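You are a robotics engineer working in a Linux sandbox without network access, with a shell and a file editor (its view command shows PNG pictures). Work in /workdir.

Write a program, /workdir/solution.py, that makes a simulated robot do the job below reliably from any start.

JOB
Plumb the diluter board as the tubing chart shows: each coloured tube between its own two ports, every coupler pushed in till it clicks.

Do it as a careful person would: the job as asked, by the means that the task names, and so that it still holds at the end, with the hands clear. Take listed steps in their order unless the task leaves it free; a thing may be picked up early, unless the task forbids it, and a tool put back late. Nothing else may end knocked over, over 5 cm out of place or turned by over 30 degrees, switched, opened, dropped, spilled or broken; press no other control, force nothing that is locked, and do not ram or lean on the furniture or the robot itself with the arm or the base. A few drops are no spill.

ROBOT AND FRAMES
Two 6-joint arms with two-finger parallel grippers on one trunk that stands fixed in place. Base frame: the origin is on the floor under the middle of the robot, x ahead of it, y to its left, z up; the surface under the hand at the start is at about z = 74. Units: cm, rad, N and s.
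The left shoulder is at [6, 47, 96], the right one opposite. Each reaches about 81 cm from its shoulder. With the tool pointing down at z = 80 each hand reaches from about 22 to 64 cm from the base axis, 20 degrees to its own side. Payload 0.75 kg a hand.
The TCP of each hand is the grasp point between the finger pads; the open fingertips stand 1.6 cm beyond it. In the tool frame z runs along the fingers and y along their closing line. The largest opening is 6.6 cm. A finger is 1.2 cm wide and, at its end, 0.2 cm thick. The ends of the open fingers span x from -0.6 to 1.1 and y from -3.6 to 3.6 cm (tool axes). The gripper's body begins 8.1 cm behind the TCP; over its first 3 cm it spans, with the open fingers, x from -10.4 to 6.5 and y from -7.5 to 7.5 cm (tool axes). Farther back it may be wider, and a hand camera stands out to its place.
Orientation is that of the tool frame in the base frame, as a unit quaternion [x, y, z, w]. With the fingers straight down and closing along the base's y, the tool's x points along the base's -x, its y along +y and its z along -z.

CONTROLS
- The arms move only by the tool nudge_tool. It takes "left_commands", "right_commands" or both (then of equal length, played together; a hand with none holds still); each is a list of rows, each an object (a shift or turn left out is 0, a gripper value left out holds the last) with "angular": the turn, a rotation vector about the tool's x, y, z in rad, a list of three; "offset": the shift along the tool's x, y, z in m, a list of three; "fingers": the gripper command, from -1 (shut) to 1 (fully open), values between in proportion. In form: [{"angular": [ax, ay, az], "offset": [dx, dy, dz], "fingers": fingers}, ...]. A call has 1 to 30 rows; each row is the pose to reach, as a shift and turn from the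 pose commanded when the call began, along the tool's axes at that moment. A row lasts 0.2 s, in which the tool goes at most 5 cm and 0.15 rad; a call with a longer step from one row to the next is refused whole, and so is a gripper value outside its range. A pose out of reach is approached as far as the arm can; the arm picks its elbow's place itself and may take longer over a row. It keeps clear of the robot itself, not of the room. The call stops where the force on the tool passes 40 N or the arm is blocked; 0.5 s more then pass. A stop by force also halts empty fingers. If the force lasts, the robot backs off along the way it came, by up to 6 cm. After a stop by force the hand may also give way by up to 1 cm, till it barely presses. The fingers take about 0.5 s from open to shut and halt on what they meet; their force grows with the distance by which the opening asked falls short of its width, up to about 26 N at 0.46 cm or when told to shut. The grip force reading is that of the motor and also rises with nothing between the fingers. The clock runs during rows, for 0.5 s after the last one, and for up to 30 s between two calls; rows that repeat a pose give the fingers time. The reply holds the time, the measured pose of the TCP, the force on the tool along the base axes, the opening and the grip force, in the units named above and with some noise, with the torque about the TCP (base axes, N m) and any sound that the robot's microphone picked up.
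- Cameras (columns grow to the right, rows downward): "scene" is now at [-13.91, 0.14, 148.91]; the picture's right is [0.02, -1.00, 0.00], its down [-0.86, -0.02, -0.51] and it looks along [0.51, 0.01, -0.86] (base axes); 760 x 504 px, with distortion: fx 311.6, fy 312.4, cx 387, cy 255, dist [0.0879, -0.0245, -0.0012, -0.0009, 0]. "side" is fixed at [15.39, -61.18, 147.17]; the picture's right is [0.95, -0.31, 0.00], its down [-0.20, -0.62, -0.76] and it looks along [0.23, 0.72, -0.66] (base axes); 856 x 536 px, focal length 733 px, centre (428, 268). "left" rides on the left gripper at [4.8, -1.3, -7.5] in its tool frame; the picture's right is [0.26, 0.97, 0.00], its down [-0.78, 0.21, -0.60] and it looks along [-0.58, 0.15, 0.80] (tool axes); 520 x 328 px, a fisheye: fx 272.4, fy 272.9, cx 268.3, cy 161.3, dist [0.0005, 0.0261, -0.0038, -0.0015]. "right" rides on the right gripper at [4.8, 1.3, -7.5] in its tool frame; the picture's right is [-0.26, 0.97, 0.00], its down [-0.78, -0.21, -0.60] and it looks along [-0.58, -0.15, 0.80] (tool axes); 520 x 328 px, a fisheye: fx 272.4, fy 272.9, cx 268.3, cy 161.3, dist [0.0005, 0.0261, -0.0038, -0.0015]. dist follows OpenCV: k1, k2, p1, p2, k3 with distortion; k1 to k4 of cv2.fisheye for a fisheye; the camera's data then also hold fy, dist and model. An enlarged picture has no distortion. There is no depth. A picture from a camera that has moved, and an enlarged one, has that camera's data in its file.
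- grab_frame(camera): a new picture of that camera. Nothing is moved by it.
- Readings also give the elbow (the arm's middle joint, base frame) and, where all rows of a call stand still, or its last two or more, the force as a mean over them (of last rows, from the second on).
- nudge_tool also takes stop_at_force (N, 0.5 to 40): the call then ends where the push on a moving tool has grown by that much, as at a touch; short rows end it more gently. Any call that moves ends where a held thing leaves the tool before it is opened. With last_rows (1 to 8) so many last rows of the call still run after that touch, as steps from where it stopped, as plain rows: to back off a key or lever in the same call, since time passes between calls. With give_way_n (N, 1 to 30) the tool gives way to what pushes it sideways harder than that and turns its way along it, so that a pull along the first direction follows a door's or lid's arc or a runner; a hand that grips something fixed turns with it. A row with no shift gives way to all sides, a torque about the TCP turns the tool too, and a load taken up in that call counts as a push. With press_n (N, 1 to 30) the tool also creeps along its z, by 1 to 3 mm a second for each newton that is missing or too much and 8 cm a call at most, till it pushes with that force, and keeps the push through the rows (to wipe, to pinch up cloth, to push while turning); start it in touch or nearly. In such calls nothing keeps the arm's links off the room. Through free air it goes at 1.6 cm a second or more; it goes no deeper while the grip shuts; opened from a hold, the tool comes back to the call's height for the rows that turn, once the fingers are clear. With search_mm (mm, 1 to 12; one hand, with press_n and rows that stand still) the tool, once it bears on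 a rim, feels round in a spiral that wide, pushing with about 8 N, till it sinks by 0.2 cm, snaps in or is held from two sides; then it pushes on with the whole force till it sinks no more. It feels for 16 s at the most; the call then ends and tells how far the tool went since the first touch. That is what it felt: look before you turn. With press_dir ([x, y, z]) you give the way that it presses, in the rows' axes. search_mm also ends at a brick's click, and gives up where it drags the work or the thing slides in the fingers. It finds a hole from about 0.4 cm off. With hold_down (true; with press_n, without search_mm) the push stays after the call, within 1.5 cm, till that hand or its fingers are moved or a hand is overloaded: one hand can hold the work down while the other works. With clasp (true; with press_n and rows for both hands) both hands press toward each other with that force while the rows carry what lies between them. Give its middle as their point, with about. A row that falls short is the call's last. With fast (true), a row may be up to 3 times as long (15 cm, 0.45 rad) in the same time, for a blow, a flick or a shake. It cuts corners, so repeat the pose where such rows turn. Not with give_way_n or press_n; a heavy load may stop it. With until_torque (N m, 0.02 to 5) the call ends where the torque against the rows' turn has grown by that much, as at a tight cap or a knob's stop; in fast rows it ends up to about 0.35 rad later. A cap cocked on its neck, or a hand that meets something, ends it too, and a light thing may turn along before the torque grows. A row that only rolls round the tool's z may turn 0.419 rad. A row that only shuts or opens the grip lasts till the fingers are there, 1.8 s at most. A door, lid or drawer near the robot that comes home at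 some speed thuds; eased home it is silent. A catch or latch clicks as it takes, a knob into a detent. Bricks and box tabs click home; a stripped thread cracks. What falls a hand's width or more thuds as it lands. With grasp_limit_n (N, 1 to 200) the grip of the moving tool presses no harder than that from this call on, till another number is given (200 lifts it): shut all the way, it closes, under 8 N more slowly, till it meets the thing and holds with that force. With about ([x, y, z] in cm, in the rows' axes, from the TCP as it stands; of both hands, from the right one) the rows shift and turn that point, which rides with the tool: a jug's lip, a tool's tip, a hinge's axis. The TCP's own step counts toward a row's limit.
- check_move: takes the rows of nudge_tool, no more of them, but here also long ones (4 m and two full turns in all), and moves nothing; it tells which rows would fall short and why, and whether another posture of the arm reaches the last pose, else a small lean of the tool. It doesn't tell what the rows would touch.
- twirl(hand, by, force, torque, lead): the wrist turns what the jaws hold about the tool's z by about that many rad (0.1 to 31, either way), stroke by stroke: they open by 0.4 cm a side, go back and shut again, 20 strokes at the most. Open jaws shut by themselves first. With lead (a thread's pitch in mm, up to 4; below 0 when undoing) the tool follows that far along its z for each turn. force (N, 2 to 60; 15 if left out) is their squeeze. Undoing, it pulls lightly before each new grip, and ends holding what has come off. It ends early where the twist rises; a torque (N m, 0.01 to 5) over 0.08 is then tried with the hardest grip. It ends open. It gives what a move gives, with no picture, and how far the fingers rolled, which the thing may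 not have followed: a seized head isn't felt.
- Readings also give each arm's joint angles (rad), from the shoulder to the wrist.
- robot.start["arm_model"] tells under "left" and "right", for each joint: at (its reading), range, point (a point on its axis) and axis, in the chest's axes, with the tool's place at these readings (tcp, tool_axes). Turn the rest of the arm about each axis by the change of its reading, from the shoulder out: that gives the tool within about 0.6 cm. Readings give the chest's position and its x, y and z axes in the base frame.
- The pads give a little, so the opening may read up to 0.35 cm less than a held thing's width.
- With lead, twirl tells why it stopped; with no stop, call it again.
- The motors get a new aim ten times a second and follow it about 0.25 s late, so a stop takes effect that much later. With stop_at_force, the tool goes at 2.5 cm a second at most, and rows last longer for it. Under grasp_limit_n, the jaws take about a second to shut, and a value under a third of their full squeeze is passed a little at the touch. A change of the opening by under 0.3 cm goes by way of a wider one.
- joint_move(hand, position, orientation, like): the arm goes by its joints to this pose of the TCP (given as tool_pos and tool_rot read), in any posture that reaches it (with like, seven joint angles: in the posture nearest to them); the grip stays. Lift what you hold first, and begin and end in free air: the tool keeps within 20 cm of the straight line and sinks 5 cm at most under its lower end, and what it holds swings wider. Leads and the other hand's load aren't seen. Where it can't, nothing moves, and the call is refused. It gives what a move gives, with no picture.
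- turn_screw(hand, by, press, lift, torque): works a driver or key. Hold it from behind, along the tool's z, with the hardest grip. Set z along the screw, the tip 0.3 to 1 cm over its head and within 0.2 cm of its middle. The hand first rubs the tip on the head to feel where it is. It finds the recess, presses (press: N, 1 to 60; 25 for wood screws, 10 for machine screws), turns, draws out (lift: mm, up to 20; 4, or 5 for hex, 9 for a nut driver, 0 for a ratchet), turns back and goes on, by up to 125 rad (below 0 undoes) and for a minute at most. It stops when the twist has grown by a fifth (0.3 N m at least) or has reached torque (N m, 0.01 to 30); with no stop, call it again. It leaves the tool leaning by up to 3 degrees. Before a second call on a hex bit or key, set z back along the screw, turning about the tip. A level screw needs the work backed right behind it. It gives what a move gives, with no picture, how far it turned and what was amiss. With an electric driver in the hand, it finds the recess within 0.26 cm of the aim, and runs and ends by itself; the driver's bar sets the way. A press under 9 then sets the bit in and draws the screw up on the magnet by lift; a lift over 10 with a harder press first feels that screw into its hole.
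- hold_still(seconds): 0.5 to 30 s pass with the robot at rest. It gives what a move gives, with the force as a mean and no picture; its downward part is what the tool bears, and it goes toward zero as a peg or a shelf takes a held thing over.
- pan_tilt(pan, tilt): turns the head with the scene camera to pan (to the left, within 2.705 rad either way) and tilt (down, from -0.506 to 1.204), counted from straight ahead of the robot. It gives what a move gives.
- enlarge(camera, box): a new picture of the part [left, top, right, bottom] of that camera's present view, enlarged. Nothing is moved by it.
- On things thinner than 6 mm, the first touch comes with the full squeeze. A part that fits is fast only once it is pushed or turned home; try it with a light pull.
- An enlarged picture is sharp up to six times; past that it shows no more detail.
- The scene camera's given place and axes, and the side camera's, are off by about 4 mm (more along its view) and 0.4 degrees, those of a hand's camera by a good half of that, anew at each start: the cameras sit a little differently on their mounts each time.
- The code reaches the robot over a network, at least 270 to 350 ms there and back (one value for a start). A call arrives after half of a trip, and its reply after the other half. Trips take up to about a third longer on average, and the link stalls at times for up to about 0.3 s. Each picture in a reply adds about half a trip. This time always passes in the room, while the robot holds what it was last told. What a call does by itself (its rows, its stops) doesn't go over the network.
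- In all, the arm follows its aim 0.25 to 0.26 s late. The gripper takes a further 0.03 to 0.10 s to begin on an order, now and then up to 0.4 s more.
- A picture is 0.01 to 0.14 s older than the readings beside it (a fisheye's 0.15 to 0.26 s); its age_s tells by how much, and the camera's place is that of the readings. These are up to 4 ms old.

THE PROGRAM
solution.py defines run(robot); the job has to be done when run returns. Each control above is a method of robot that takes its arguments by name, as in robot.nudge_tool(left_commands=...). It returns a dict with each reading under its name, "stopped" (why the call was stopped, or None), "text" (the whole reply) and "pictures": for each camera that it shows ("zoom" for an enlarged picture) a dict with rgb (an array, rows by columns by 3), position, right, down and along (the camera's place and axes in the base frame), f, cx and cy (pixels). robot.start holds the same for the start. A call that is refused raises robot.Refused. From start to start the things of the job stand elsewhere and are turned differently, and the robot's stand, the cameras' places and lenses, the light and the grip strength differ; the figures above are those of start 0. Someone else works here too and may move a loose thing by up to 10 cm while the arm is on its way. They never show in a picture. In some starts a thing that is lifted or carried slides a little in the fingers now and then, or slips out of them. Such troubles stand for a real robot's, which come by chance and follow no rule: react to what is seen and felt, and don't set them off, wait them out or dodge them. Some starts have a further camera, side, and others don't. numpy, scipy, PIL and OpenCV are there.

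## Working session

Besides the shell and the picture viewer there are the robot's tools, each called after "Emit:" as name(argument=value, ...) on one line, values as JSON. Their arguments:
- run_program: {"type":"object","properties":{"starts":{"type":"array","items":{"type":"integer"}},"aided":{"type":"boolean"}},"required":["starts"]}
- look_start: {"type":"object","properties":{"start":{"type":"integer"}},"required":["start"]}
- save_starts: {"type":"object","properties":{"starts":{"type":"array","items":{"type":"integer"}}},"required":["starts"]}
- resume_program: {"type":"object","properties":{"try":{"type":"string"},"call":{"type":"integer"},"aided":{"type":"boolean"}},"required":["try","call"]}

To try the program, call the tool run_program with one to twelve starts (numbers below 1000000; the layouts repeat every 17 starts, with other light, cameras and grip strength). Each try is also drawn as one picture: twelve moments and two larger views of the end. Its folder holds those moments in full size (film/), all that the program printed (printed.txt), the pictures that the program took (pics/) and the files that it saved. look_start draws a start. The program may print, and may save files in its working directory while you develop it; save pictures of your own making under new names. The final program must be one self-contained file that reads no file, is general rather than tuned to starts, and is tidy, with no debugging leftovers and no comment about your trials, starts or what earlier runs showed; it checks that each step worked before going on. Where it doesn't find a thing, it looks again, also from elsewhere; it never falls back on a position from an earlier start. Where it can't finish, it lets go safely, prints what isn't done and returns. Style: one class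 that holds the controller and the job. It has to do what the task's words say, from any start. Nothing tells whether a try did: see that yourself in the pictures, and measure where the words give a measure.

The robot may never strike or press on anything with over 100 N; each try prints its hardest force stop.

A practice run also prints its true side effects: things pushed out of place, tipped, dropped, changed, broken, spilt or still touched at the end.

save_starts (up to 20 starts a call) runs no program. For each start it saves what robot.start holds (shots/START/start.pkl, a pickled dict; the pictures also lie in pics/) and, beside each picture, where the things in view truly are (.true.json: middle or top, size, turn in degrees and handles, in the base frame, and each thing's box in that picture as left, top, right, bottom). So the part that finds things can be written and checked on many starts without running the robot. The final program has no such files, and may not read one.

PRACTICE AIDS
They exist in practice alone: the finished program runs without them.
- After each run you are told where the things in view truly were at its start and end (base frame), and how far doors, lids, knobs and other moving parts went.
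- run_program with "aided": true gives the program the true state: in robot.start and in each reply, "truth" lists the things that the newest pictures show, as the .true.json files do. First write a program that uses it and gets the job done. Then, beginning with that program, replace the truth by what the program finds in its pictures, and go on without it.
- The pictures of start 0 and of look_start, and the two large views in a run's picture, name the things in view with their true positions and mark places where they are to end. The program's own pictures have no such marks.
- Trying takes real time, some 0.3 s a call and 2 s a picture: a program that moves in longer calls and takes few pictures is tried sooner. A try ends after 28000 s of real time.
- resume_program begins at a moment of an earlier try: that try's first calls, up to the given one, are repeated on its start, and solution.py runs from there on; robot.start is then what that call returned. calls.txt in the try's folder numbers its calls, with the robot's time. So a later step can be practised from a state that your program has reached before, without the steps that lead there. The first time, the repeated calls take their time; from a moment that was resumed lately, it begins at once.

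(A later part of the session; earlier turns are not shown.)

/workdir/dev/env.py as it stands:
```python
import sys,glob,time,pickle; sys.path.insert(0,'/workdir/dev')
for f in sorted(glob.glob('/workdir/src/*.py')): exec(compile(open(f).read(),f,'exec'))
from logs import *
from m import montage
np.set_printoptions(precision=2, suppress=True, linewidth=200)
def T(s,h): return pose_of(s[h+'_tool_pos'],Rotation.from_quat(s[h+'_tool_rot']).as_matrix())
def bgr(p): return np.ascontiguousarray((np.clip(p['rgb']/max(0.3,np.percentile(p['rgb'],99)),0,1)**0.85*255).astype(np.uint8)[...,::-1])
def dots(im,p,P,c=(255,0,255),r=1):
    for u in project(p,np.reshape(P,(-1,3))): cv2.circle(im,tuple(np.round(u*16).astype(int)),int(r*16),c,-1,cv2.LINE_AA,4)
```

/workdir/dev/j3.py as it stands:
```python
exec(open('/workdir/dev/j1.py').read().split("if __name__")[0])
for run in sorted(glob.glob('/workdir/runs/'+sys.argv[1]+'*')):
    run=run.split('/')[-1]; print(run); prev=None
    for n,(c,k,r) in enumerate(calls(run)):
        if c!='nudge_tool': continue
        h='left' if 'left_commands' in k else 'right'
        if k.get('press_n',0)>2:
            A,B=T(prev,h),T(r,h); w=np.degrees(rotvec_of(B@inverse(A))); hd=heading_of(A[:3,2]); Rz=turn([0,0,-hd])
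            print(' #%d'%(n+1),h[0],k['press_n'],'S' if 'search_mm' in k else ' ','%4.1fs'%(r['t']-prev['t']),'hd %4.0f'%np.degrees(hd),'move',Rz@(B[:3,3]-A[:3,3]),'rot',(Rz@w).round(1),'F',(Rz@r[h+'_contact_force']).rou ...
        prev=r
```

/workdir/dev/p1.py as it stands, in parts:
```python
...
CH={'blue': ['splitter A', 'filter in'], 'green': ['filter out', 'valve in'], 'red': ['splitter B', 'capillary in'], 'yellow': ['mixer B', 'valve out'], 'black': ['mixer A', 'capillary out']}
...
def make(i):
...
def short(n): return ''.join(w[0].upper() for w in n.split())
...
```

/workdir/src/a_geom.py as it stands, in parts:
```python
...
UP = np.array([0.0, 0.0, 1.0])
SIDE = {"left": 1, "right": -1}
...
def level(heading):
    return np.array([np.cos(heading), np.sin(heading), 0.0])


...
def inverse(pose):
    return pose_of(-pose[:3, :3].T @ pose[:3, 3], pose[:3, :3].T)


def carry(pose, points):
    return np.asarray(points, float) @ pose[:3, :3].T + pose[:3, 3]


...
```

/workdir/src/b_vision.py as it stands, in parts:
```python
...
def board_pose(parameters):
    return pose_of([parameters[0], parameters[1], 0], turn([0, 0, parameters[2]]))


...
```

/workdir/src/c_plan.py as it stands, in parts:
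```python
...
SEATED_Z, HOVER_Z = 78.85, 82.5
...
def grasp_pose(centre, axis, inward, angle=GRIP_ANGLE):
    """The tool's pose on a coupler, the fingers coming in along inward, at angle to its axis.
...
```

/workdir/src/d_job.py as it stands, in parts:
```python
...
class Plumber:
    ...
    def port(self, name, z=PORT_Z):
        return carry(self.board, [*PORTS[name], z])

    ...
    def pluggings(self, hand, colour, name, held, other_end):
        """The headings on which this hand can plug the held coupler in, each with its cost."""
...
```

View /workdir/start0/pics/000_scene.png

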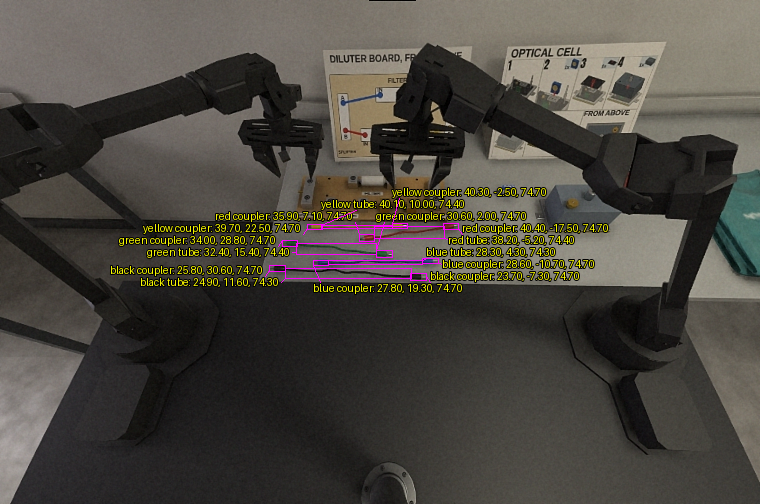

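```bash
cd /workdir; python dev/j3.py 013 | head -70; cat runs/014_start6/trace.txt | cut -c1-200
```

```text
013_start1
 #49 l 15 S 17.6s hd  -66 move [ 0.11  0.01 -0.13] rot [ 0.6 -1.1 -0.2] F [-7. -7. 13.] M [-0.05  0.06  0.15] w 1.26  
 #50 l 21    2.9s hd  -66 move [ 0.59  0.14 -0.16] rot [ 0.2 -1.4  0.7] F [-7. -8. 21.] M [-0.1   0.08 -0.04] w 1.26  
 #133 r 15 S  9.2s hd   71 move [ 0.19 -0.08 -1.26] rot [-0.4 -0.2 -0.3] F [-1.  3.  0.] M [-0.09  0.03 -0.13] w 1.26 sank SNAP
 #193 l 15 S  3.6s hd  -69 move [ 0.43  0.05 -0.86] rot [-0.2 -1.7  0.1] F [-2. -2.  3.] M [ 0.01 -0.08  0.14] w 1.26 sank 
 #194 l 21    2.9s hd  -69 move [ 0.68  0.05 -0.32] rot [-0.5 -1.9 -0.2] F [-23.  -7.  18.] M [-0.23  0.09 -0.09] w 1.28  
 #212 l 15 S 11.9s hd  -69 move [ 0.12 -0.08 -2.24] rot [-0.1 -5.2  2.1] F [-5. -2.  2.] M [ 0.02 -0.16  0.09] w 1.26 sank 
 #213 l 21    2.8s hd  -67 move [ 1.27  0.36 -0.17] rot [ 0.8 -3.3  0.1] F [-7. -3. 17.] M [-0.08  0.12 -0.12] w 1.26  
 #232 l 15 S 19.5s hd  -68 move [ 0.3   0.08 -3.22] rot [ 0.9 -2.5  0.3] F [ 5.  3. 10.] M [-0.04 -0.02 -0.08] w 1.26  
 #233 l 21    2.5s hd  -67 move [ 0.36  0.09 -0.05] rot [ 0.  -1.6  0.1] F [-4. -1. 19.] M [-0.12  0.02 -0.17] w 1.26  
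 #264 r 15 S  5.8s hd   71 move [-0.01  0.15 -1.21] rot [ 0.2 -1.6  0.2] F [-3.  3.  3.] M [ 0.06  0.18 -0.12] w 1.34 sank 
 #265 r 21    2.9s hd   71 move [ 0.44 -0.03 -0.72] rot [ 0.1 -1.8 -0.1] F [-13.  13.  21.] M [ 0.26  0.2  -0.03] w 1.34  SNAP
013_start10
 #43 l 15 S 17.5s hd  -71 move [ 0.16 -0.15 -1.38] rot [-1.2 -1.6 -0.3] F [-2. -4.  3.] M [0.09 0.1  0.14] w 1.27 sank SNAP
 #74 l 15 S 17.7s hd    1 move [ 0.17 -0.14 -0.25] rot [-1.  -1.7  0. ] F [ 0. -1.  8.] M [ 0.06 -0.1   0.2 ] w 1.27  
 #75 l 21    2.9s hd    1 move [ 0.42 -0.13 -0.13] rot [ 0.1 -1.3 -0.4] F [-8.  8. 21.] M [0.09 0.09 0.07] w 1.27  
 #94 l 15 S  6.7s hd   -1 move [ 0.09 -0.04 -0.59] rot [ 0.1 -0.7 -0.2] F [-1.  3. -1.] M [-0.13  0.05 -0.14] w 1.27 sank 
 #95 l 21    1.7s hd   -1 move [ 0.1  -0.17  0.18] rot [ 1.9 -1.2  0. ] F [-3.  1.  4.] M [0.13 0.39 0.02] w 1.27 sank 
 #109 l 15 S  5.7s hd    1 move [-0.   -0.08 -1.39] rot [-0.4 -2.4 -0.1] F [-4.  4.  4.] M [-0.03  0.03 -0.14] w 1.27 sank SNAP
 #155 r 15 S 17.4s hd   59 move [ 0.2  -0.12 -0.17] rot [ 0.  -2.2 -0.6] F [-1.  0. 11.] M [ 0.17 -0.01  0.16] w 1.27  
 #156 r 21    2.9s hd   58 move [ 0.67  0.02 -0.32] rot [-0.9 -1.4  0.9] F [-1.  3. 20.] M [-0.05  0.08 -0.02] w 1.27  
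 #173 r 15 S 14.9s hd   63 move [-1.83 -1.68 -4.18] rot [ 2.6  3.7 -0.6] F [-1.  1.  2.] M [-0.04 -0.01 -0.13] w 1.27 sank 
 #174 r 21    2.8s hd   63 move [ 0.32 -0.72 -0.01] rot [ 1.3 -1.7 -1.2] F [-8.  7. 21.] M [ 0.67  2.15 -0.37] w 1.27  
013_start12
 #43 l 15 S  7.6s hd  -68 move [ 0.01  0.14 -1.11] rot [-1.1 -1.2  0.2] F [-1.  0. -0.] M [-0.01  0.04  0.08] w 1.28 sank SNAP
 #69 l 15 S 17.5s hd    0 move [ 0.1  -0.05 -0.08] rot [ 0.7 -2.1 -0.5] F [-1.  1. 11.] M [0.25 0.05 0.24] w 1.28  
 #70 l 21    2.8s hd    0 move [ 0.29 -0.23 -0.03] rot [-0.3 -1.3  0.6] F [-8.  9. 21.] M [0.17 0.16 0.06] w 1.28  
 #88 l 15 S 17.7s hd    1 move [ 0.11 -0.09 -0.01] rot [-0.3 -2.1  0.2] F [-1. -0. 11.] M [ 0.1  -0.01  0.19] w 1.28  
 #89 l 21    2.8s hd    1 move [ 0.26 -0.11 -0.07] rot [-0.1 -1.3 -0.5] F [-9.  8. 22.] M [0.12 0.08 0.12] w 1.28  
 #105 l 15 S  9.1s hd   -2 move [ 0.22 -0.15 -1.12] rot [ 0.8 -2.4 -0.7] F [-1.  1.  1.] M [ 0.06  0.09 -0.09] w 1.28 sank SNAP
 #132 l 15 S  3.2s hd  -79 move [ 0.19  0.   -0.9 ] rot [-0.7 -1.   0.2] F [-2. -3.  2.] M [ 0.04 -0.07  0.14] w 1.28 sank 
 #133 l 21    2.8s hd  -79 move [ 0.45  0.16 -0.18] rot [-1.  -1.7  0.4] F [-22. -15.  22.] M [-0.33  0.25  0.09] w 1.28  
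 #171 l 15 S 13.3s hd  -77 move [-0.3  -0.22 -0.9 ] rot [ 0.  -3.   0.3] F [-3. -3.  2.] M [-0.03  0.16  0.13] w 1.28 sank 
 #172 l 21    2.9s hd  -77 move [ 0.57  0.14 -0.31] rot [-0.5 -2.1 -0. ] F [-17. -13.  20.] M [-0.26  0.29  0.01] w 1.28  
 #222 l 15 S  5.9s hd  -72 move [ 0.3  -0.09 -0.86] rot [ 1.4 -0.5 -0.4] F [-5. -2.  2.] M [0.24 0.29 0.11] w 1.28 sank 
 #223 l 21    2.8s hd  -72 move [ 0.55  0.12 -0.11] rot [-0.2 -1.7  0. ] F [-28. -12.  21.] M [-0.08  0.58  0.11] w 1.28  
 #243 l 15 S 12.8s hd  -73 move [ 0.1   0.14 -0.49] rot [ 0.4 -0.9  0. ] F [4. 2. 6.] M [ 0.14  0.05 -0.06] w 1.28  
 #244 l 21    1.3s hd  -73 move [-0.01  0.01 -0.27] rot [ 0.2 -0.4 -0.1] F [ 8.  6. 10.] M [ 0.09  0.25 -0.07] w 1.28  
013_start6
 #45 l 15 S 10.0s hd  -80 move [-0.24 -0.28 -1.6 ] rot [ 0.9 -2.3  0.3] F [-0. -1.  0.] M [0.07 0.17 0.17] w 1.27 sank SNAP
 #75 l 15 S 17.4s hd   10 move [ 0.09 -0.2  -0.11] rot [ 0.3 -1.3 -0.7] F [-3.  3. 12.] M [0.23 0.03 0.28] w 1.27  
 #76 l 21    2.9s hd   10 move [ 0.31 -0.26 -0.01] rot [-0.7 -0.9  0.3] F [-8. 10. 22.] M [ 0.15  0.15 -0.07] w 1.27  
 #93 l 15 S  6.4s hd    9 move [-0.03 -0.02 -1.07] rot [ 0.3 -1.1 -0.4] F [-1.  1.  2.] M [-0.03  0.14 -0.12] w 1.27 sank SNAP
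 #124 l 15 S  3.1s hd  -79 move [ 0.15 -0.07 -0.92] rot [-0.1 -1.6  0.3] F [-2. -2.  1.] M [0.   0.   0.11] w 1.27 sank 
 #125 l 21    2.8s hd  -79 move [ 0.32  0.14 -0.17] rot [-0.5 -1.5  0.3] F [-21. -13.  20.] M [-0.27  0.29  0.11] w 1.29  
 #141 l 15 S  9.2s hd  -83 move [ 0.22  0.22 -1.33] rot [ 0.2 -1.1  0.7] F [-3. -1.  3.] M [0.08 0.2  0.19] w 1.27 sank SNAP
 #170 r 15 S 17.6s hd   76 move [-0.07 -0.22 -0.3 ] rot [ 0.  -2.1 -2.3] F [-3. -1. 11.] M [0.27 0.08 0.18] w 1.27  
 #171 r 21    2.9s hd   74 move [ 0.47 -0.09 -0.13] rot [-0.5 -1.3  0.7] F [-12.   7.  22.] M [0.17 0.1  0.12] w 1.27  
 #189 r 15 S  4.2s hd   78 move [-0.15  0.07 -1.43] rot [ 0.7 -1.6 -0.3] F [-3.  3.  2.] M [ 0.04 -0.   -0.1 ] w 1.27 sank SNAP
 #231 l 15 S 13.1s hd  -88 move [ 0.   -0.54 -0.84] rot [ 2.5 -2.4  1.3] F [-1. -2.  1.] M [-0.09  0.15  0.06] w 1.27 sank 
 #232 l 21    2.9s hd  -86 move [ 0.03  0.13 -0.36] rot [-0.1 -1.5  0.1] F [-6. -9. 17.] M [-0.25  0.01 -0.22] w 1.27  
 #244 l 15 S  9.1s hd  -89 move [ 0.06 -0.07 -1.18] rot [-0.2 -1.1 -0. ] F [-1. -3.  1.] M [0.04 0.16 0.11] w 1.27 sank SNAP
 #273 l 15 S 15.1s hd   29 move [-0.28  0.3  -0.83] rot [-1.3 -2.   0.2] F [-1. -0.  0.] M [ 0.03  0.22 -0.12] w 1.27 sank 
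 #274 l 21    2.9s hd   29 move [ 0.25 -0.12 -0.62] rot [ 0.4 -1.5 -0.1] F [-3. 12. 21.] M [0.27 0.25 0.03] w 1.3  SNAP
 #303 l 15 S 13.0s hd   -9 move [-0.24  0.13 -0.79] rot [-0.4 -3.4  0.6] F [-3.  3.  2.] M [-0.09  0.08 -0.17] w 1.27 sank 
 #304 l 21    2.9s hd   -8 move [ 0.69 -0.08 -0.43] rot [ 0.5 -2.   0.5] F [-16.  18.  22.] M [ 0.2   0.14 -0.01] w 1.27  
  95.2 #46  cmd [10.  0.  0.  0.  0.  0.] got [0. 0. 0. 0. 0. 0.] w [ 0.01  1.68  1.53 -0.09 -0.03 -0.07] None
  97.1 #47  cmd [20.  0.  0.  0.  0.  0.] got [ 0.66 -1.6   2.77  2.06 -3.9  -5.25] w [ 4.15  2.71  1.34  0.02  0.08 -0.18] None
  99.1 #48  cmd [0. 0. 0. 0. 0. 0.] got [ 1.11 -2.03  3.25  2.39 -4.21 -5.24] w [-1.2  -0.13 -0.02  0.15  0.    0.14] None
 101.0 #49  cmd [-10.   0.   0.   0.   0.   0.] got [ 1.1  -1.81  2.75  2.21 -4.15 -4.92] w [-2.13 -1.17  0.76  0.15 -0.01  0.13] None
 102.8 #50  cmd [-20.   0.   0.   0.   0.   0.] got [ 0.27  0.23 -0.9  -1.19  1.11 -1.12] w [-2.74 -3.73 -0.96  0.07 -0.07  0.23] None
 104.9 #51  cmd [0. 0. 0. 0. 0. 0.] got [ 0.28 -0.5   1.44  1.8  -0.89 -5.43] w [ 1.38 -0.25 -0.79  0.05  0.03 -0.14] None
 107.0 #52  cmd [ 0. 20.  0.  0.  0.  0.] got [-0.31  0.63  1.56  5.27  0.88 -7.1 ] w [-4.14  1.31  8.1   0.16 -0.02  0.07] None
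 109.0 #53  cmd [ 0. 40.  0.  0.  0.  0.] got [-3.04  8.82 -1.18 20.37 10.42 -2.41] w [-6.52  2.32 18.    0.14  0.    0.03] None
 111.5 #54  cmd [0. 0. 0. 0. 0. 0.] got [ 0.87  4.5  -3.5   5.43  2.4   0.36] w [ 5.54 -1.5  -0.52 -0.19  0.01 -0.07] None
 113.5 #55  cmd [  0. -20.   0.   0.   0.   0.] got [  3.34  -0.04   1.17   3.92  -5.02 -11.14] w [10.97 -3.31 -9.44 -0.25 -0.11 -0.03] None
 115.6 #56  cmd [  0. -40.   0.   0.   0.   0.] got [  6.15  -8.35   8.35  -0.14 -14.86 -13.92] w [ 12.63  -3.55 -15.65  -0.18  -0.05  -0.01] None
 118.1 #57  cmd [0. 0. 0. 0. 0. 0.] got [  5.69  -8.73   9.43   3.17 -14.8  -15.79] w [ 0.91 -1.24 -2.    0.23 -0.09  0.06] None
 119.9 #58  cmd [ 0.   0.  17.5  0.   0.   0. ] got [  4.28  -8.02  10.85   7.57 -12.07 -15.89] w [ 8.13 -3.73 -1.63 -0.02 -0.24  0.06] None
 121.8 #59  cmd [ 0.  0. 35.  0.  0.  0.] got [  2.33  -7.48  19.45  26.53 -10.55 -26.36] w [14.84 -4.97  0.81 -0.11 -0.31  0.02] None
 123.8 #60  cmd [0. 0. 0. 0. 0. 0.] got [  4.34  -7.35   9.42   5.2  -11.66  -8.16] w [-0.67 -1.78 -2.21  0.   -0.12  0.12] None
 125.7 #61  cmd [  0.    0.  -17.5   0.    0.    0. ] got [  4.73  -4.77  -2.99 -13.1   -7.38  13.01] w [-9.61  1.26 -0.46  0.18  0.07  0.14] None
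 127.6 #62  cmd [  0.   0. -35.   0.   0.   0.] got [  5.34  -3.72  -7.44 -20.    -7.32  14.52] w [-13.99   2.84  -0.37   0.23   0.26   0.03] None
 129.6 #63  cmd [0. 0. 0. 0. 0. 0.] got [ 3.66 -2.87 -2.97 -8.34 -3.7   0.49] w [ 0.81 -0.58 -0.7   0.19 -0.01  0.04] None
 131.3 #64  cmd [ 0.  0.  0. 20.  0.  0.] got [  1.6   -3.19   7.55  14.11  -5.42 -11.67] w [ 1.04  0.29 -2.11  0.14  0.   -0.11] None
 132.9 #65  cmd [ 0.  0.  0. 40.  0.  0.] got [ 0.69 -1.55  7.99 19.86 -3.84 -4.55] w [-3.67  1.96 -2.53  0.26  0.13 -0.13] None
 134.8 #66  cmd [0. 0. 0. 0. 0. 0.] got [ 0.95 -2.21  8.08 17.59 -4.3  -7.31] w [ 1.98 -0.87  0.93 -0.22 -0.02 -0.02] None
 136.4 #67  cmd [  0.   0.   0. -20.   0.   0.] got [ 2.4  -2.49  0.75 -0.23 -2.92 -7.52] w [ 3.   -1.94  2.46 -0.15 -0.08  0.09] None
 138.1 #68  cmd [  0.   0.   0. -40.   0.   0.] got [  4.41  -4.28  -1.09  -9.66  -4.48 -14.85] w [ 5.26 -3.55  2.52 -0.24 -0.2   0.11] None
 139.9 #69  cmd [0. 0. 0. 0. 0. 0.] got [ 4.45 -4.04 -1.45 -8.65 -5.25 -7.64] w [ 1.   -0.69 -1.11  0.2  -0.04  0.04] None
 141.6 #70  cmd [ 0.  0.  0.  0. 20.  0.] got [  1.67  -0.84  -0.4    0.59   2.74 -16.52] w [ 2.69 -2.56 -3.94  0.19 -0.24  0.17] None
 143.2 #71  cmd [ 0.  0.  0.  0. 40.  0.] got [ -0.88  -1.03   0.34   2.39  10.38 -17.24] w [ 8.51 -3.53 -8.21  0.19 -0.28  0.2 ] None
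 145.1 #72  cmd [0. 0. 0. 0. 0. 0.] got [-1.19 -0.56  2.15  8.7   7.46 -5.53] w [ 1.8   0.76  2.67 -0.08  0.14 -0.19] None
 146.7 #73  cmd [  0.   0.   0.   0. -20.   0.] got [ 2.72 -1.22  0.53  3.37 -3.99  5.03] w [-1.78  1.98  5.32 -0.12  0.22 -0.13] None
 148.4 #74  cmd [  0.   0.   0.   0. -40.   0.] got [  7.41  -5.5    1.77  -5.07 -19.77  14.23] w [-8.26  2.91  9.27 -0.23  0.3  -0.14] None
 150.3 #75  cmd [0. 0. 0. 0. 0. 0.] got [  6.25  -5.15   3.23  -3.49 -13.87  -7.99] w [ 1.68 -2.77 -3.43  0.14 -0.2   0.13] None
 151.9 #76  cmd [ 0.  0.  0.  0.  0. 30.] got [ 5.11 -3.3   0.17 -5.14 -9.89 17.79] w [ 2.55 -3.59 -3.81  0.01 -0.22  0.14] None
 153.8 #77  cmd [ 0.  0.  0.  0.  0. 60.] got [  5.59  -4.31   2.16  -1.37 -13.76  39.19] w [ 3.69 -2.81 -4.06  0.02 -0.16 -0.04] None
 155.8 #78  cmd [0. 0. 0. 0. 0. 0.] got [ 4.35 -4.2   3.64 -0.57 -8.18 -5.29] w [-0.8  -0.71 -0.57  0.17 -0.04  0.07] None
 157.4 #79  cmd [  0.   0.   0.   0.   0. -30.] got [  4.02  -3.48   3.17  -1.51  -5.99 -25.36] w [-2.16 -0.48  0.05  0.17  0.02  0.07] None
 159.3 #80  cmd [  0.   0.   0.   0.   0. -60.] got [  3.66  -2.07   1.62  -2.75  -3.73 -44.96] w [-1.33  0.12  1.42  0.06  0.12  0.03] None
 161.3 #81  cmd [0. 0. 0. 0. 0. 0.] got [ 3.61 -2.33  1.63 -0.15 -4.75 -8.06] w [ 0.14 -0.74 -0.02 -0.01 -0.05 -0.04] None
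 163.0 #82  cmd [  0.    12.33  -3.03   5.45  -1.7  -10.64] got [ 2.95 -1.    0.64  0.73 -2.81 -7.02] w [-3.36  0.78  4.42  0.2   0.    0.02] None
 164.8 #83  cmd [  0.    24.76  -6.34  10.83  -3.31 -21.11] got [  1.1    2.84   2.46  14.33   0.91 -11.56] w [-9.43  2.78 11.81  0.18  0.1  -0.01] None
 166.7 #84  cmd [  0.    37.3   -9.92  16.13  -4.85 -31.4 ] got [  0.15   7.59  -0.62  20.03   6.67 -16.94] w [-11.75   4.38  16.3    0.19   0.18   0.  ] None
 168.5 #85  cmd [  0.    49.94 -13.79  21.34  -6.32 -41.5 ] got [ -1.82  12.66  -4.66  24.38  13.93 -19.67] w [-17.18   6.9   23.06   0.14   0.27  -0.07] None
 170.4 #86  cmd [  0.    62.68 -17.93  26.47  -7.71 -51.42] got [ -2.73  17.21  -7.77  29.86  19.76 -24.66] w [-21.5    8.25  27.94   0.07   0.36  -0.07] None
 173.1 #87  cmd [0. 0. 0. 0. 0. 0.] got [ 3.25  6.69 -5.24  8.27  3.68 -2.63] w [ 7.04 -1.79 -1.9  -0.32 -0.03 -0.04] None
 175.1 #88  cmd [  0.   -24.33   5.23 -11.11   3.64  21.79] got [ 5.4  -0.67 -0.81 -2.42 -4.89  4.33] w [ 14.63  -5.2  -11.79  -0.33  -0.24   0.03] None
 177.1 #89  cmd [  0.   -48.2    9.36 -22.47   7.62  44.22] got [  5.04 -13.83   7.14 -17.8  -12.66  20.54] w [ 19.94  -6.66 -19.45  -0.13  -0.3    0.07] None
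 179.0 #90  cmd [  0.   -59.96  11.02 -28.24   9.74  55.66] got [  4.76 -16.35   4.92 -25.08 -10.72  31.3 ] w [ 20.77  -7.32 -21.57  -0.08  -0.3    0.08] None
 180.8 #91  !! nudge_tool None heard: pop
 180.8 #91  cmd [  0.   -71.6   12.39 -34.06  11.96  67.25] got [  0.63 -55.42   7.6  -37.95   6.47  66.48] w [ 7.36 -1.77 -7.06  0.09 -0.07  0.18] None
 182.7 #92  cmd [  0.   -83.12  13.5  -39.92  14.26  78.98] got [  0.61 -62.59   9.51 -37.83   7.35  71.52] w [ 6.49 -0.81 -5.27  0.05 -0.06  0.1 ] None
 184.5 #93  cmd [  0.   -94.51  14.32 -45.83  16.66  90.84] got [ -0.09 -78.45  16.13 -43.51   9.91  81.82] w [ 6.67 -0.63 -4.86  0.08 -0.06  0.16] None
 186.3 #94  cmd [   0.   -105.77   14.88  -51.78   19.16  102.84] got [  0.61 -90.43  18.79 -50.63  10.72  95.33] w [ 5.   -0.65 -4.96  0.06 -0.03  0.17] None
 186.3 #94  END seated {}
```

View /workdir/runs/013_start6/film.png

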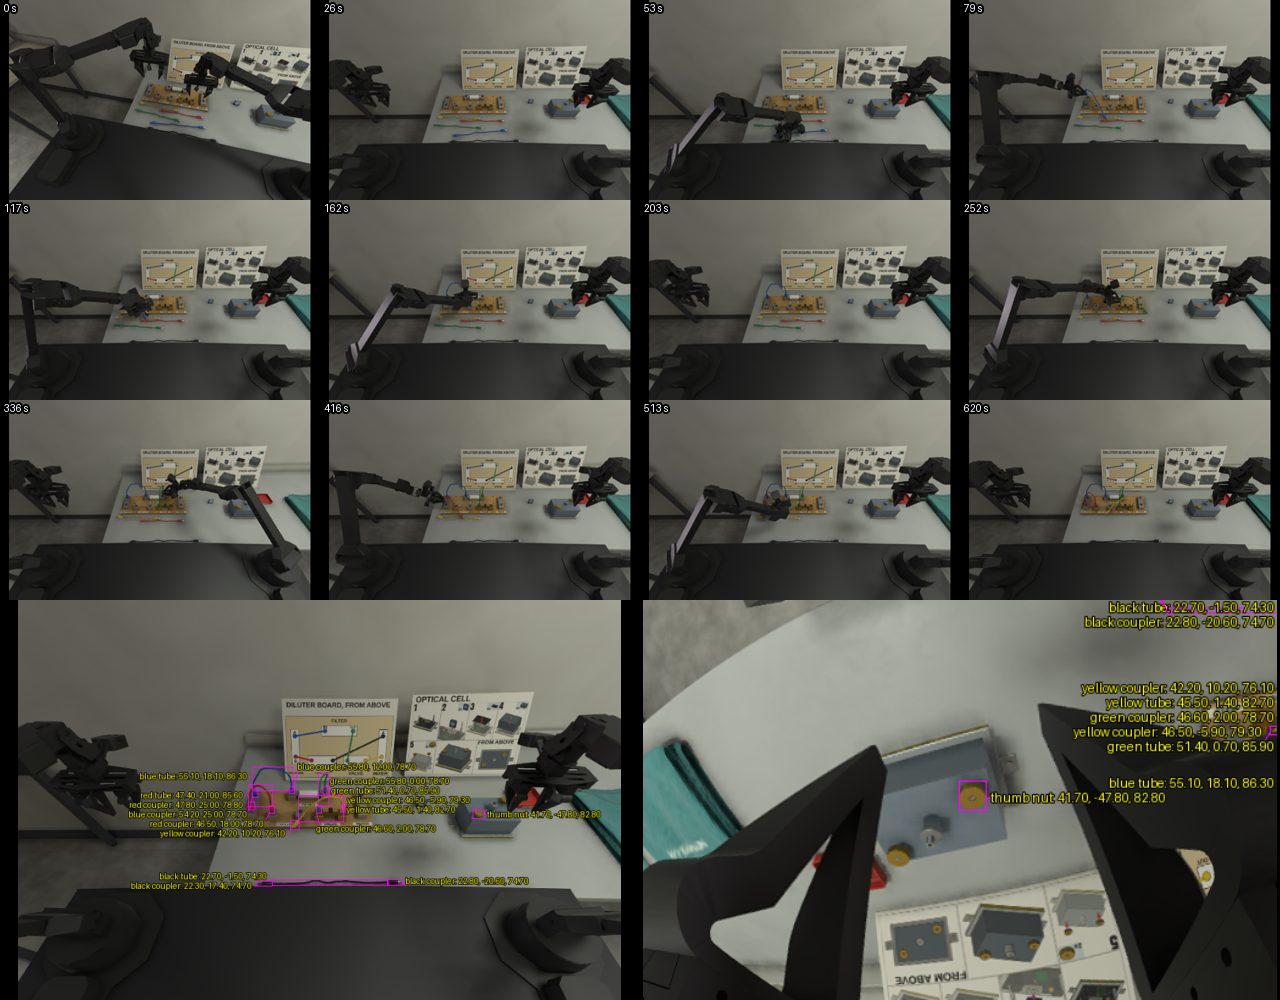

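```bash
cd /workdir; (python dev/p1.py 0 1 2 3 4 5 6 7 8 > /tmp/pa.txt &  python dev/p1.py 9 10 11 12 13 14 15 16 > /tmp/pb.txt; wait); cat /tmp/pa.txt /tmp/pb.txt | sed 's/  */ /g'
```

```text
== start 0 [51.2 6. ]
 blue 2.9( 2.9) l [-23. 13.]->SA h -90 st2 zmax84 0.1s | 1.2( 1.2) l [-14. 10.]->FI h 10 st1 zmax84 0.1s
 green 5.2( 4.8) l [-17. 23.]->VI h -90 st2 zmax84 0.1s | 3.8( 2.8) r [-18. -16.]->FO h 80 st2 zmax84 0.1s
 black NONE
 red NONE
 yellow 14.9(11.3) l [-12. 17.]->VO h -30 st1 zmax84 0.1s | 1.0( 1.0) r [-16. -19.]->MB h 80 st2 zmax84 0.3s
== start 1 [56.2 1. ]
 blue 5.6( 4.6) l [-23. 13.]->SA h -70 st2 zmax84 0.1s | 3.4( 2.6) l [-14. 10.]->FI h 0 st1 zmax84 0.1s
 green 6.6( 6.1) l [-19. 18.]->VI h -80 st2 zmax84 0.1s | 3.9( 3.0) r [-17. -17.]->FO h 70 st2 zmax84 0.1s
 black 2.0( 2.0) r [-24. -26.]->MA h 70 st2 zmax84 0.1s | 2.5( 1.6) l [-17. -4.]->CO h -80 st1 zmax84 0.2s
 red NONE
 yellow NONE
== start 2 [51.2 -4. ]
 blue 7.0( 5.8) r [-23. -21.]->FI h 80 st2 zmax84 0.1s | 0.8( 0.8) l [-15. 9.]->SA h 0 st1 zmax84 0.1s
 green 9.5( 7.8) l [-21. 16.]->VI h -90 st2 zmax84 0.2s | 1.8( 1.8) r [-15. -18.]->FO h 80 st2 zmax84 0.1s
 black 4.1( 3.6) l [-22. 25.]->CO h -80 st2 zmax84 0.1s | 1.4( 1.4) r [-24. -13.]->MA h 80 st1 zmax84 0.2s
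 red 9.7( 8.3) r [-17. -18.]->CI h 30 st2 zmax84 0.1s | 1.0( 0.7) l [-16. 20.]->SB h -70 st1 zmax84 0.2s
 yellow 8.9( 7.5) r [-14. 16.]->VO h -40 st1 zmax84 0.1s | 0.6( 0.6) r [-15. -21.]->MB h 70 st1 zmax84 0.3s
== start 3 [56.2 1. ]
 blue 7.3( 5.9) l [-22. 10.]->SA h -70 st2 zmax84 0.1s | 3.4( 2.6) l [-14. 11.]->FI h 0 st1 zmax84 0.1s
 green 6.2( 5.6) l [-17. 23.]->VI h -80 st2 zmax84 0.1s | 3.8( 2.9) r [-15. -18.]->FO h 70 st2 zmax84 0.1s
 black 4.1( 3.2) r [-28. -13.]->MA h 70 st2 zmax84 0.1s | 2.1( 1.4) l [-14. -2.]->CO h -10 st1 zmax84 0.2s
 red NONE
 yellow 12.7(11.0) r [-12. 8.]->VO h -40 st2 zmax84 0.4s | 1.0( 1.0) r [-19. -19.]->MB h 70 st2 zmax84 0.2s
== start 4 [51.2 1. ]
 blue 10.8( 8.3) r [-21. -19.]->FI h 60 st2 zmax84 0.1s | 1.6( 1.1) l [-15. 8.]->SA h 0 st1 zmax84 0.1s
 green 5.1( 4.9) l [-23. 18.]->VI h -90 st2 zmax84 0.1s | 2.6( 2.2) r [-15. -18.]->FO h 80 st2 zmax84 0.1s
 black NONE
 red 13.1(11.6) r [-14. -19.]->CI h 30 st2 zmax84 0.1s | 1.2( 1.0) l [-18. 21.]->SB h -70 st1 zmax84 0.2s
 yellow NONE
== start 5 [56.2 1. ]
 blue NONE
 green 6.1( 5.5) l [-21. 23.]->VI h -80 st2 zmax84 0.1s | 3.8( 2.9) r [-16. -17.]->FO h 70 st2 zmax84 0.1s
 black 2.2( 2.1) r [-27. -18.]->MA h 70 st2 zmax84 0.1s | 2.1( 1.4) l [-14. -1.]->CO h -10 st1 zmax84 0.2s
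 red NONE
 yellow 16.2(12.5) l [-15. 20.]->VO h -40 st1 zmax84 0.1s | 0.7( 0.7) r [-16. -19.]->MB h 70 st2 zmax84 0.2s
== start 6 [51.2 6. ]
 blue 4.9( 4.7) l [-25. 10.]->SA h -80 st2 zmax84 0.1s | 1.2( 1.2) l [-14. 10.]->FI h 10 st1 zmax84 0.1s
 green 4.7( 4.7) l [-18. 23.]->VI h -90 st2 zmax84 0.1s | 3.7( 2.8) r [-17. -17.]->FO h 80 st2 zmax84 0.1s
 black NONE
 red 7.8( 6.8) l [-15. -18.]->CI h 40 st2 zmax84 0.2s | 0.9( 0.7) l [-16. 20.]->SB h -60 st1 zmax84 0.2s
 yellow 23.3(20.8) l [-13. -2.]->VO h -30 st2 zmax84 0.5s | 3.4( 3.2) r [-14. 1.]->MB h 0 st2 zmax84 0.2s
== start 7 [51.2 1. ]
 blue 12.7(10.1) r [-12. -29.]->FI h 60 st1 zmax84 0.0s | 1.5( 1.1) l [-13. 7.]->SA h 0 st1 zmax84 0.1s
 green 6.3( 6.1) l [-12. 23.]->VI h -90 st2 zmax84 0.1s | 3.7( 3.2) r [-21. -10.]->FO h 80 st2 zmax84 0.1s
 black NONE
 red 11.8(10.0) r [-17. -23.]->CI h 30 st2 zmax84 0.1s | 1.0( 1.0) l [-17. 19.]->SB h -70 st2 zmax84 0.2s
 yellow 11.8(10.1) l [-19. 23.]->VO h -30 st1 zmax84 0.1s | 1.4( 1.0) r [-17. -17.]->MB h 70 st2 zmax84 0.3s
== start 8 [56.2 -4. ]
 blue 10.4( 8.3) r [-18. -23.]->FI h 60 st2 zmax84 0.1s | 1.6( 1.2) l [-15. 7.]->SA h 0 st1 zmax84 0.1s
 green 9.0( 7.7) l [-12. 24.]->VI h -80 st2 zmax84 0.1s | 3.1( 2.7) r [-18. -15.]->FO h 70 st2 zmax84 0.1s
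 black 1.9( 1.9) r [-29. -22.]->MA h 70 st2 zmax84 0.1s | 1.3( 1.2) r [-15. -2.]->CO h 10 st1 zmax84 0.2s
 red 14.2(12.4) r [-11. -15.]->CI h 30 st2 zmax84 0.2s | 1.0( 0.8) l [-18. 20.]->SB h -70 st1 zmax84 0.2s
 yellow NONE
== start 9 [56.2 6. ]
 blue 5.3( 4.5) l [-24. 8.]->SA h -70 st2 zmax84 0.1s | 2.3( 1.8) l [-14. 10.]->FI h 10 st1 zmax84 0.1s
 green 5.4( 5.0) l [-18. 18.]->VI h -80 st2 zmax84 0.1s | 6.3( 4.5) r [-17. -17.]->FO h 60 st2 zmax84 0.1s
 black 2.9( 2.8) l [-27. 20.]->CO h -80 st2 zmax84 0.1s | 1.4( 1.4) r [-24. -13.]->MA h 70 st1 zmax84 0.2s
 red NONE
 yellow 13.6(10.4) l [-14. 16.]->VO h -30 st1 zmax84 0.1s | 0.8( 0.5) r [-14. -22.]->MB h 70 st1 zmax84 0.2s
== start 10 [56.2 1. ]
 blue 4.0( 3.7) l [-24. 16.]->SA h -70 st2 zmax84 0.1s | 3.4( 2.6) l [-15. 11.]->FI h 0 st1 zmax84 0.1s
 green 6.4( 5.8) l [-15. 23.]->VI h -80 st2 zmax84 0.1s | 3.8( 2.9) r [-16. -17.]->FO h 70 st2 zmax84 0.1s
 black 2.1( 2.0) r [-29. -22.]->MA h 70 st2 zmax84 0.1s | 2.1( 1.5) l [-15. -3.]->CO h -80 st1 zmax84 0.2s
 red NONE
 yellow NONE
== start 11 [56.2 1. ]
 blue NONE
 green 8.0( 6.9) l [-21. 14.]->VI h -80 st2 zmax84 0.2s | 4.1( 3.2) r [-19. -14.]->FO h 70 st2 zmax84 0.1s
 black 4.5( 4.5) r [-18. -30.]->MA h 70 st2 zmax84 0.0s | 1.9( 1.3) l [-12. 1.]->CO h -80 st1 zmax84 0.2s
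 red NONE
 yellow NONE
== start 12 [56.2 1. ]
 blue 6.2( 5.1) l [-23. 12.]->SA h -70 st2 zmax84 0.1s | 3.3( 2.6) l [-14. 10.]->FI h 0 st1 zmax84 0.1s
 green 7.0( 6.2) l [-19. 16.]->VI h -80 st2 zmax84 0.1s | 3.8( 2.9) r [-16. -17.]->FO h 70 st2 zmax84 0.1s
 black 2.1( 2.1) r [-26. -28.]->MA h 70 st2 zmax84 0.1s | 2.7( 1.7) l [-17. -5.]->CO h -80 st1 zmax84 0.2s
 red NONE
 yellow NONE
== start 13 [51.2 -9. ]
 blue 9.3( 7.8) r [-26. -21.]->FI h 80 st2 zmax84 0.1s | 1.2( 0.9) l [-14. 9.]->SA h 0 st1 zmax84 0.1s
 green 9.3( 7.5) l [-19. 24.]->VI h -80 st2 zmax84 0.2s | 1.5( 1.5) r [-16. -17.]->FO h 80 st2 zmax84 0.1s
 black 1.8( 1.8) r [-17. -28.]->MA h 90 st1 zmax84 0.1s | 0.7( 0.7) r [-18. -6.]->CO h 0 st1 zmax84 0.1s
 red 10.0( 8.7) r [-18. -13.]->SB h 80 st1 zmax84 0.1s | 0.8( 0.8) l [-19. 17.]->CI h 0 st2 zmax84 0.3s
 yellow NONE
== start 14 [51.2 -4. ]
 blue 6.9( 5.7) r [-23. -19.]->FI h 80 st2 zmax84 0.1s | 1.0( 0.8) l [-14. 9.]->SA h 0 st1 zmax84 0.1s
 green 7.2( 6.3) l [-18. 22.]->VI h -90 st2 zmax84 0.1s | 1.8( 1.8) r [-18. -16.]->FO h 80 st2 zmax84 0.1s
 black NONE
 red 11.4(10.0) r [-19. -13.]->CI h 30 st2 zmax84 0.2s | 1.1( 1.0) l [-18. 19.]->SB h -70 st2 zmax84 0.2s
 yellow 7.8( 6.9) r [-11. -16.]->MB h 110 st2 zmax84 0.2s | 0.4( 0.4) r [-16. -10.]->VO h -30 st1 zmax84 0.2s
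== start 15 [56.2 1. ]
 blue NONE
 green 6.7( 6.1) l [-21. 17.]->VI h -80 st2 zmax84 0.1s | 3.8( 2.9) r [-16. -17.]->FO h 70 st2 zmax84 0.1s
 black 2.2( 1.9) r [-29. -20.]->MA h 70 st2 zmax84 0.2s | 2.1( 1.4) l [-14. -1.]->CO h -10 st1 zmax84 0.2s
 red NONE
 yellow 18.9(11.8) l [-14. 25.]->VO h -40 st1 zmax84 0.1s | 0.8( 0.8) r [-17. -18.]->MB h 70 st2 zmax84 0.2s
== start 16 [51.2 -4. ]
 blue 7.1( 5.9) r [-23. -25.]->FI h 80 st2 zmax84 0.1s | 1.2( 0.8) l [-14. 10.]->SA h 0 st1 zmax84 0.1s
 green 7.0( 6.1) l [-22. 20.]->VI h -90 st2 zmax84 0.1s | 1.8( 1.8) r [-16. -17.]->FO h 80 st2 zmax84 0.1s
 black NONE
 red 12.1(10.9) r [-13. -18.]->CI h 30 st2 zmax84 0.1s | 1.6( 1.1) l [-19. 18.]->SB h -70 st2 zmax84 0.2s
 yellow NONE
```

```bash
cd /workdir; cat > dev/p2.py <<'E'
exec(open('/workdir/dev/p1.py').read().split("if __name__")[0])
P=make(0)
g=grasp_pose(np.zeros(3),level(0),-UP,np.radians(55)); held=carry(inverse(g),np.zeros(3)),level(0)@g[:3,:3]
P.length=dict(blue=30,green=27,red=25,yellow=25,black=38)
for bx,by in ((51.2,-9),(51.2,6),(56.2,-4),(56.2,6)):
    P.board=board_pose([bx,by,0]); print('board',bx,by)
    for col in CH:
        for name in CH[col]:
            s=''
            for full in (0,1):
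              for second in (0,1):
                P.seated={n:c for c in CH for n in CH[c] if (full and c!=col) or (second and c==col and n!=name)}
                oth=[n for n in CH[col] if n!=name][0]
                for h in SIDE:
                    seat=P.port(name,SEATED_Z)
                    e=(P.port(oth,SEATED_Z),-UP) if second else (seat*[1,1,0]+[-0.6*P.length[col],0,75.8],np.array([-.6,0,-.8]))
                    o=sorted(P.pluggings(h,col,name,held,e))
                    s+=' %s%5.1f/%-4.0f'%(h[0],o[0][0],np.degrees(o[0][1])) if o else ' %s   -      '%h[0]
                s+='|'
            print('%-3s'%short(name),s)
E
python dev/p2.py
```

```text
board 51.2 -9
SA   l  1.0/-80  r  6.7/60  | l  0.0/-70  r 13.4/60  | l  1.0/-80  r   -      | l  0.0/-70  r   -      |
FI   l  3.1/-80  r  3.6/80  | l  3.7/-10  r  2.0/60  | l  7.6/-80  r 11.9/70  | l  9.9/-10  r  9.9/-10 |
FO   l   -       r  1.4/90  | l   -       r  0.8/90  | l   -       r  5.9/100 | l   -       r  5.9/100 |
VI   l  3.4/-80  r  0.3/110 | l  2.1/-30  r  0.0/-20 | l  8.6/-30  r  6.5/-40 | l  2.1/-30  r  0.0/-20 |
SB   l  0.6/-100 r  3.0/90  | l  0.0/-90  r  3.3/20  | l  0.6/-100 r  4.2/80  | l  0.0/-90  r  3.3/20  |
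CI   l  0.9/-100 r  2.6/100 | l  0.2/0    r  0.5/20  | l  2.0/-90  r  8.1/20  | l  0.2/0    r  0.5/20  |
MB   l   -       r  0.3/110 | l   -       r  0.0/70  | l   -       r  0.3/110 | l   -       r  0.0/70  |
VO   l   -       r  0.4/100 | l   -       r  0.0/-40 | l   -       r  1.1/90  | l   -       r  0.0/-30 |
MA   l   -       r  0.4/90  | l   -       r  0.0/60  | l   -       r  0.4/90  | l   -       r  0.0/60  |
CO   l  2.5/-90  r  2.3/120 | l  0.9/-20  r  0.0/0   | l  6.0/-20  r  5.7/20  | l  0.9/-20  r  0.0/0   |
board 51.2 6
SA   l  0.5/-90  r   -      | l  0.0/-80  r   -      | l  0.5/-90  r   -      | l  0.0/-80  r   -      |
FI   l  1.3/-90  r   -      | l  1.6/10   r   -      | l  3.2/-100 r   -      | l  8.8/-10  r   -      |
FO   l  4.3/-80  r  2.8/90  | l  4.4/-80  r  2.2/90  | l  9.8/-70  r 14.1/60  | l 10.4/-70  r 13.1/60  |
VI   l  0.7/-100 r  1.3/90  | l  0.0/-80  r  0.4/20  | l  4.7/-90  r  7.7/20  | l  0.0/-10  r  0.4/20  |
SB   l  0.3/-110 r   -      | l  0.0/-100 r   -      | l  0.3/-110 r   -      | l  0.0/-100 r   -      |
CI   l  0.4/-100 r   -      | l  0.0/10   r   -      | l  1.9/-90  r   -      | l  0.0/10   r   -      |
MB   l  8.2/-80  r  0.4/100 | l  4.8/-30  r  0.0/70  | l  8.8/-40  r  0.4/100 | l  4.8/-30  r  0.0/70  |
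VO   l  2.2/-100 r  0.7/100 | l  0.8/-20  r  0.0/0   | l  8.4/-20  r  1.1/90  | l  0.8/-20  r  0.0/0   |
MA   l   -       r  0.8/80  | l   -       r  0.0/70  | l   -       r  0.8/80  | l   -       r  0.0/70  |
CO   l  1.1/-100 r  5.7/90  | l  0.0/-10  r  1.6/20  | l  5.5/20   r  6.4/20  | l  0.0/-10  r  1.6/20  |
board 56.2 -4
SA   l  1.5/-70  r   -      | l  0.2/0    r   -      | l  1.5/-70  r   -      | l  0.3/-70  r   -      |
FI   l  3.3/-70  r  5.0/60  | l  3.5/-10  r  3.1/60  | l 11.4/-70  r 17.4/60  | l  9.7/-10  r 15.8/60  |
FO   l   -       r  3.0/80  | l   -       r  2.0/70  | l   -       r 13.0/60  | l   -       r 12.0/60  |
VI   l  2.9/-80  r  1.1/90  | l  1.7/-80  r  0.0/0   | l  8.9/-30  r  8.2/-30 | l  1.7/-20  r  0.0/0   |
SB   l  1.1/-100 r   -      | l  0.0/-80  r   -      | l  1.1/-100 r   -      | l  0.0/-80  r   -      |
CI   l  1.3/-100 r  4.7/80  | l  0.0/0    r  1.7/20  | l  2.0/-80  r  9.3/30  | l  0.0/0    r  1.7/20  |
MB   l   -       r  0.8/100 | l   -       r  0.0/60  | l   -       r  0.8/100 | l   -       r  0.0/60  |
VO   l   -       r  0.8/100 | l   -       r  0.0/-20 | l   -       r  1.1/90  | l   -       r  0.0/-20 |
MA   l   -       r  1.2/70  | l   -       r  0.0/60  | l   -       r  1.2/70  | l   -       r  0.0/60  |
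CO   l  2.6/-80  r  3.5/60  | l  0.9/-10  r  0.5/10  | l  6.3/-20  r  6.1/20  | l  0.9/-10  r  0.5/10  |
board 56.2 6
SA   l  1.2/-80  r   -      | l  0.0/-70  r   -      | l  1.2/-80  r   -      | l  0.0/-70  r   -      |
FI   l  2.3/-70  r   -      | l  2.2/0    r   -      | l  4.7/-90  r   -      | l  9.4/-10  r   -      |
FO   l  5.9/-70  r  4.6/70  | l  5.5/-70  r  3.1/70  | l 10.3/-70  r 14.4/60  | l 10.9/-70  r 13.5/60  |
VI   l  1.5/-90  r  2.1/90  | l  0.4/-10  r  1.0/10  | l  5.4/-90  r  8.4/20  | l  0.4/-10  r  1.0/10  |
SB   l  0.7/-100 r   -      | l  0.0/-90  r   -      | l  0.7/-100 r   -      | l  0.0/-90  r   -      |
CI   l  0.7/-100 r   -      | l  0.0/10   r   -      | l  1.9/-90  r   -      | l  0.0/10   r   -      |
MB   l   -       r  1.2/100 | l   -       r  0.0/70  | l   -       r  1.2/100 | l   -       r  0.0/70  |
VO   l  3.2/-90  r  1.5/100 | l  1.4/-20  r  0.3/0   | l  9.1/-20  r  1.6/90  | l  1.4/-20  r  0.3/0   |
MA   l   -       r  1.6/70  | l   -       r  0.4/70  | l   -       r  1.6/70  | l   -       r  0.4/70  |
CO   l  1.7/-90  r  6.5/80  | l  0.0/0    r  2.3/20  | l  6.0/20   r  7.0/20  | l  0.0/0    r  2.3/20  |
```

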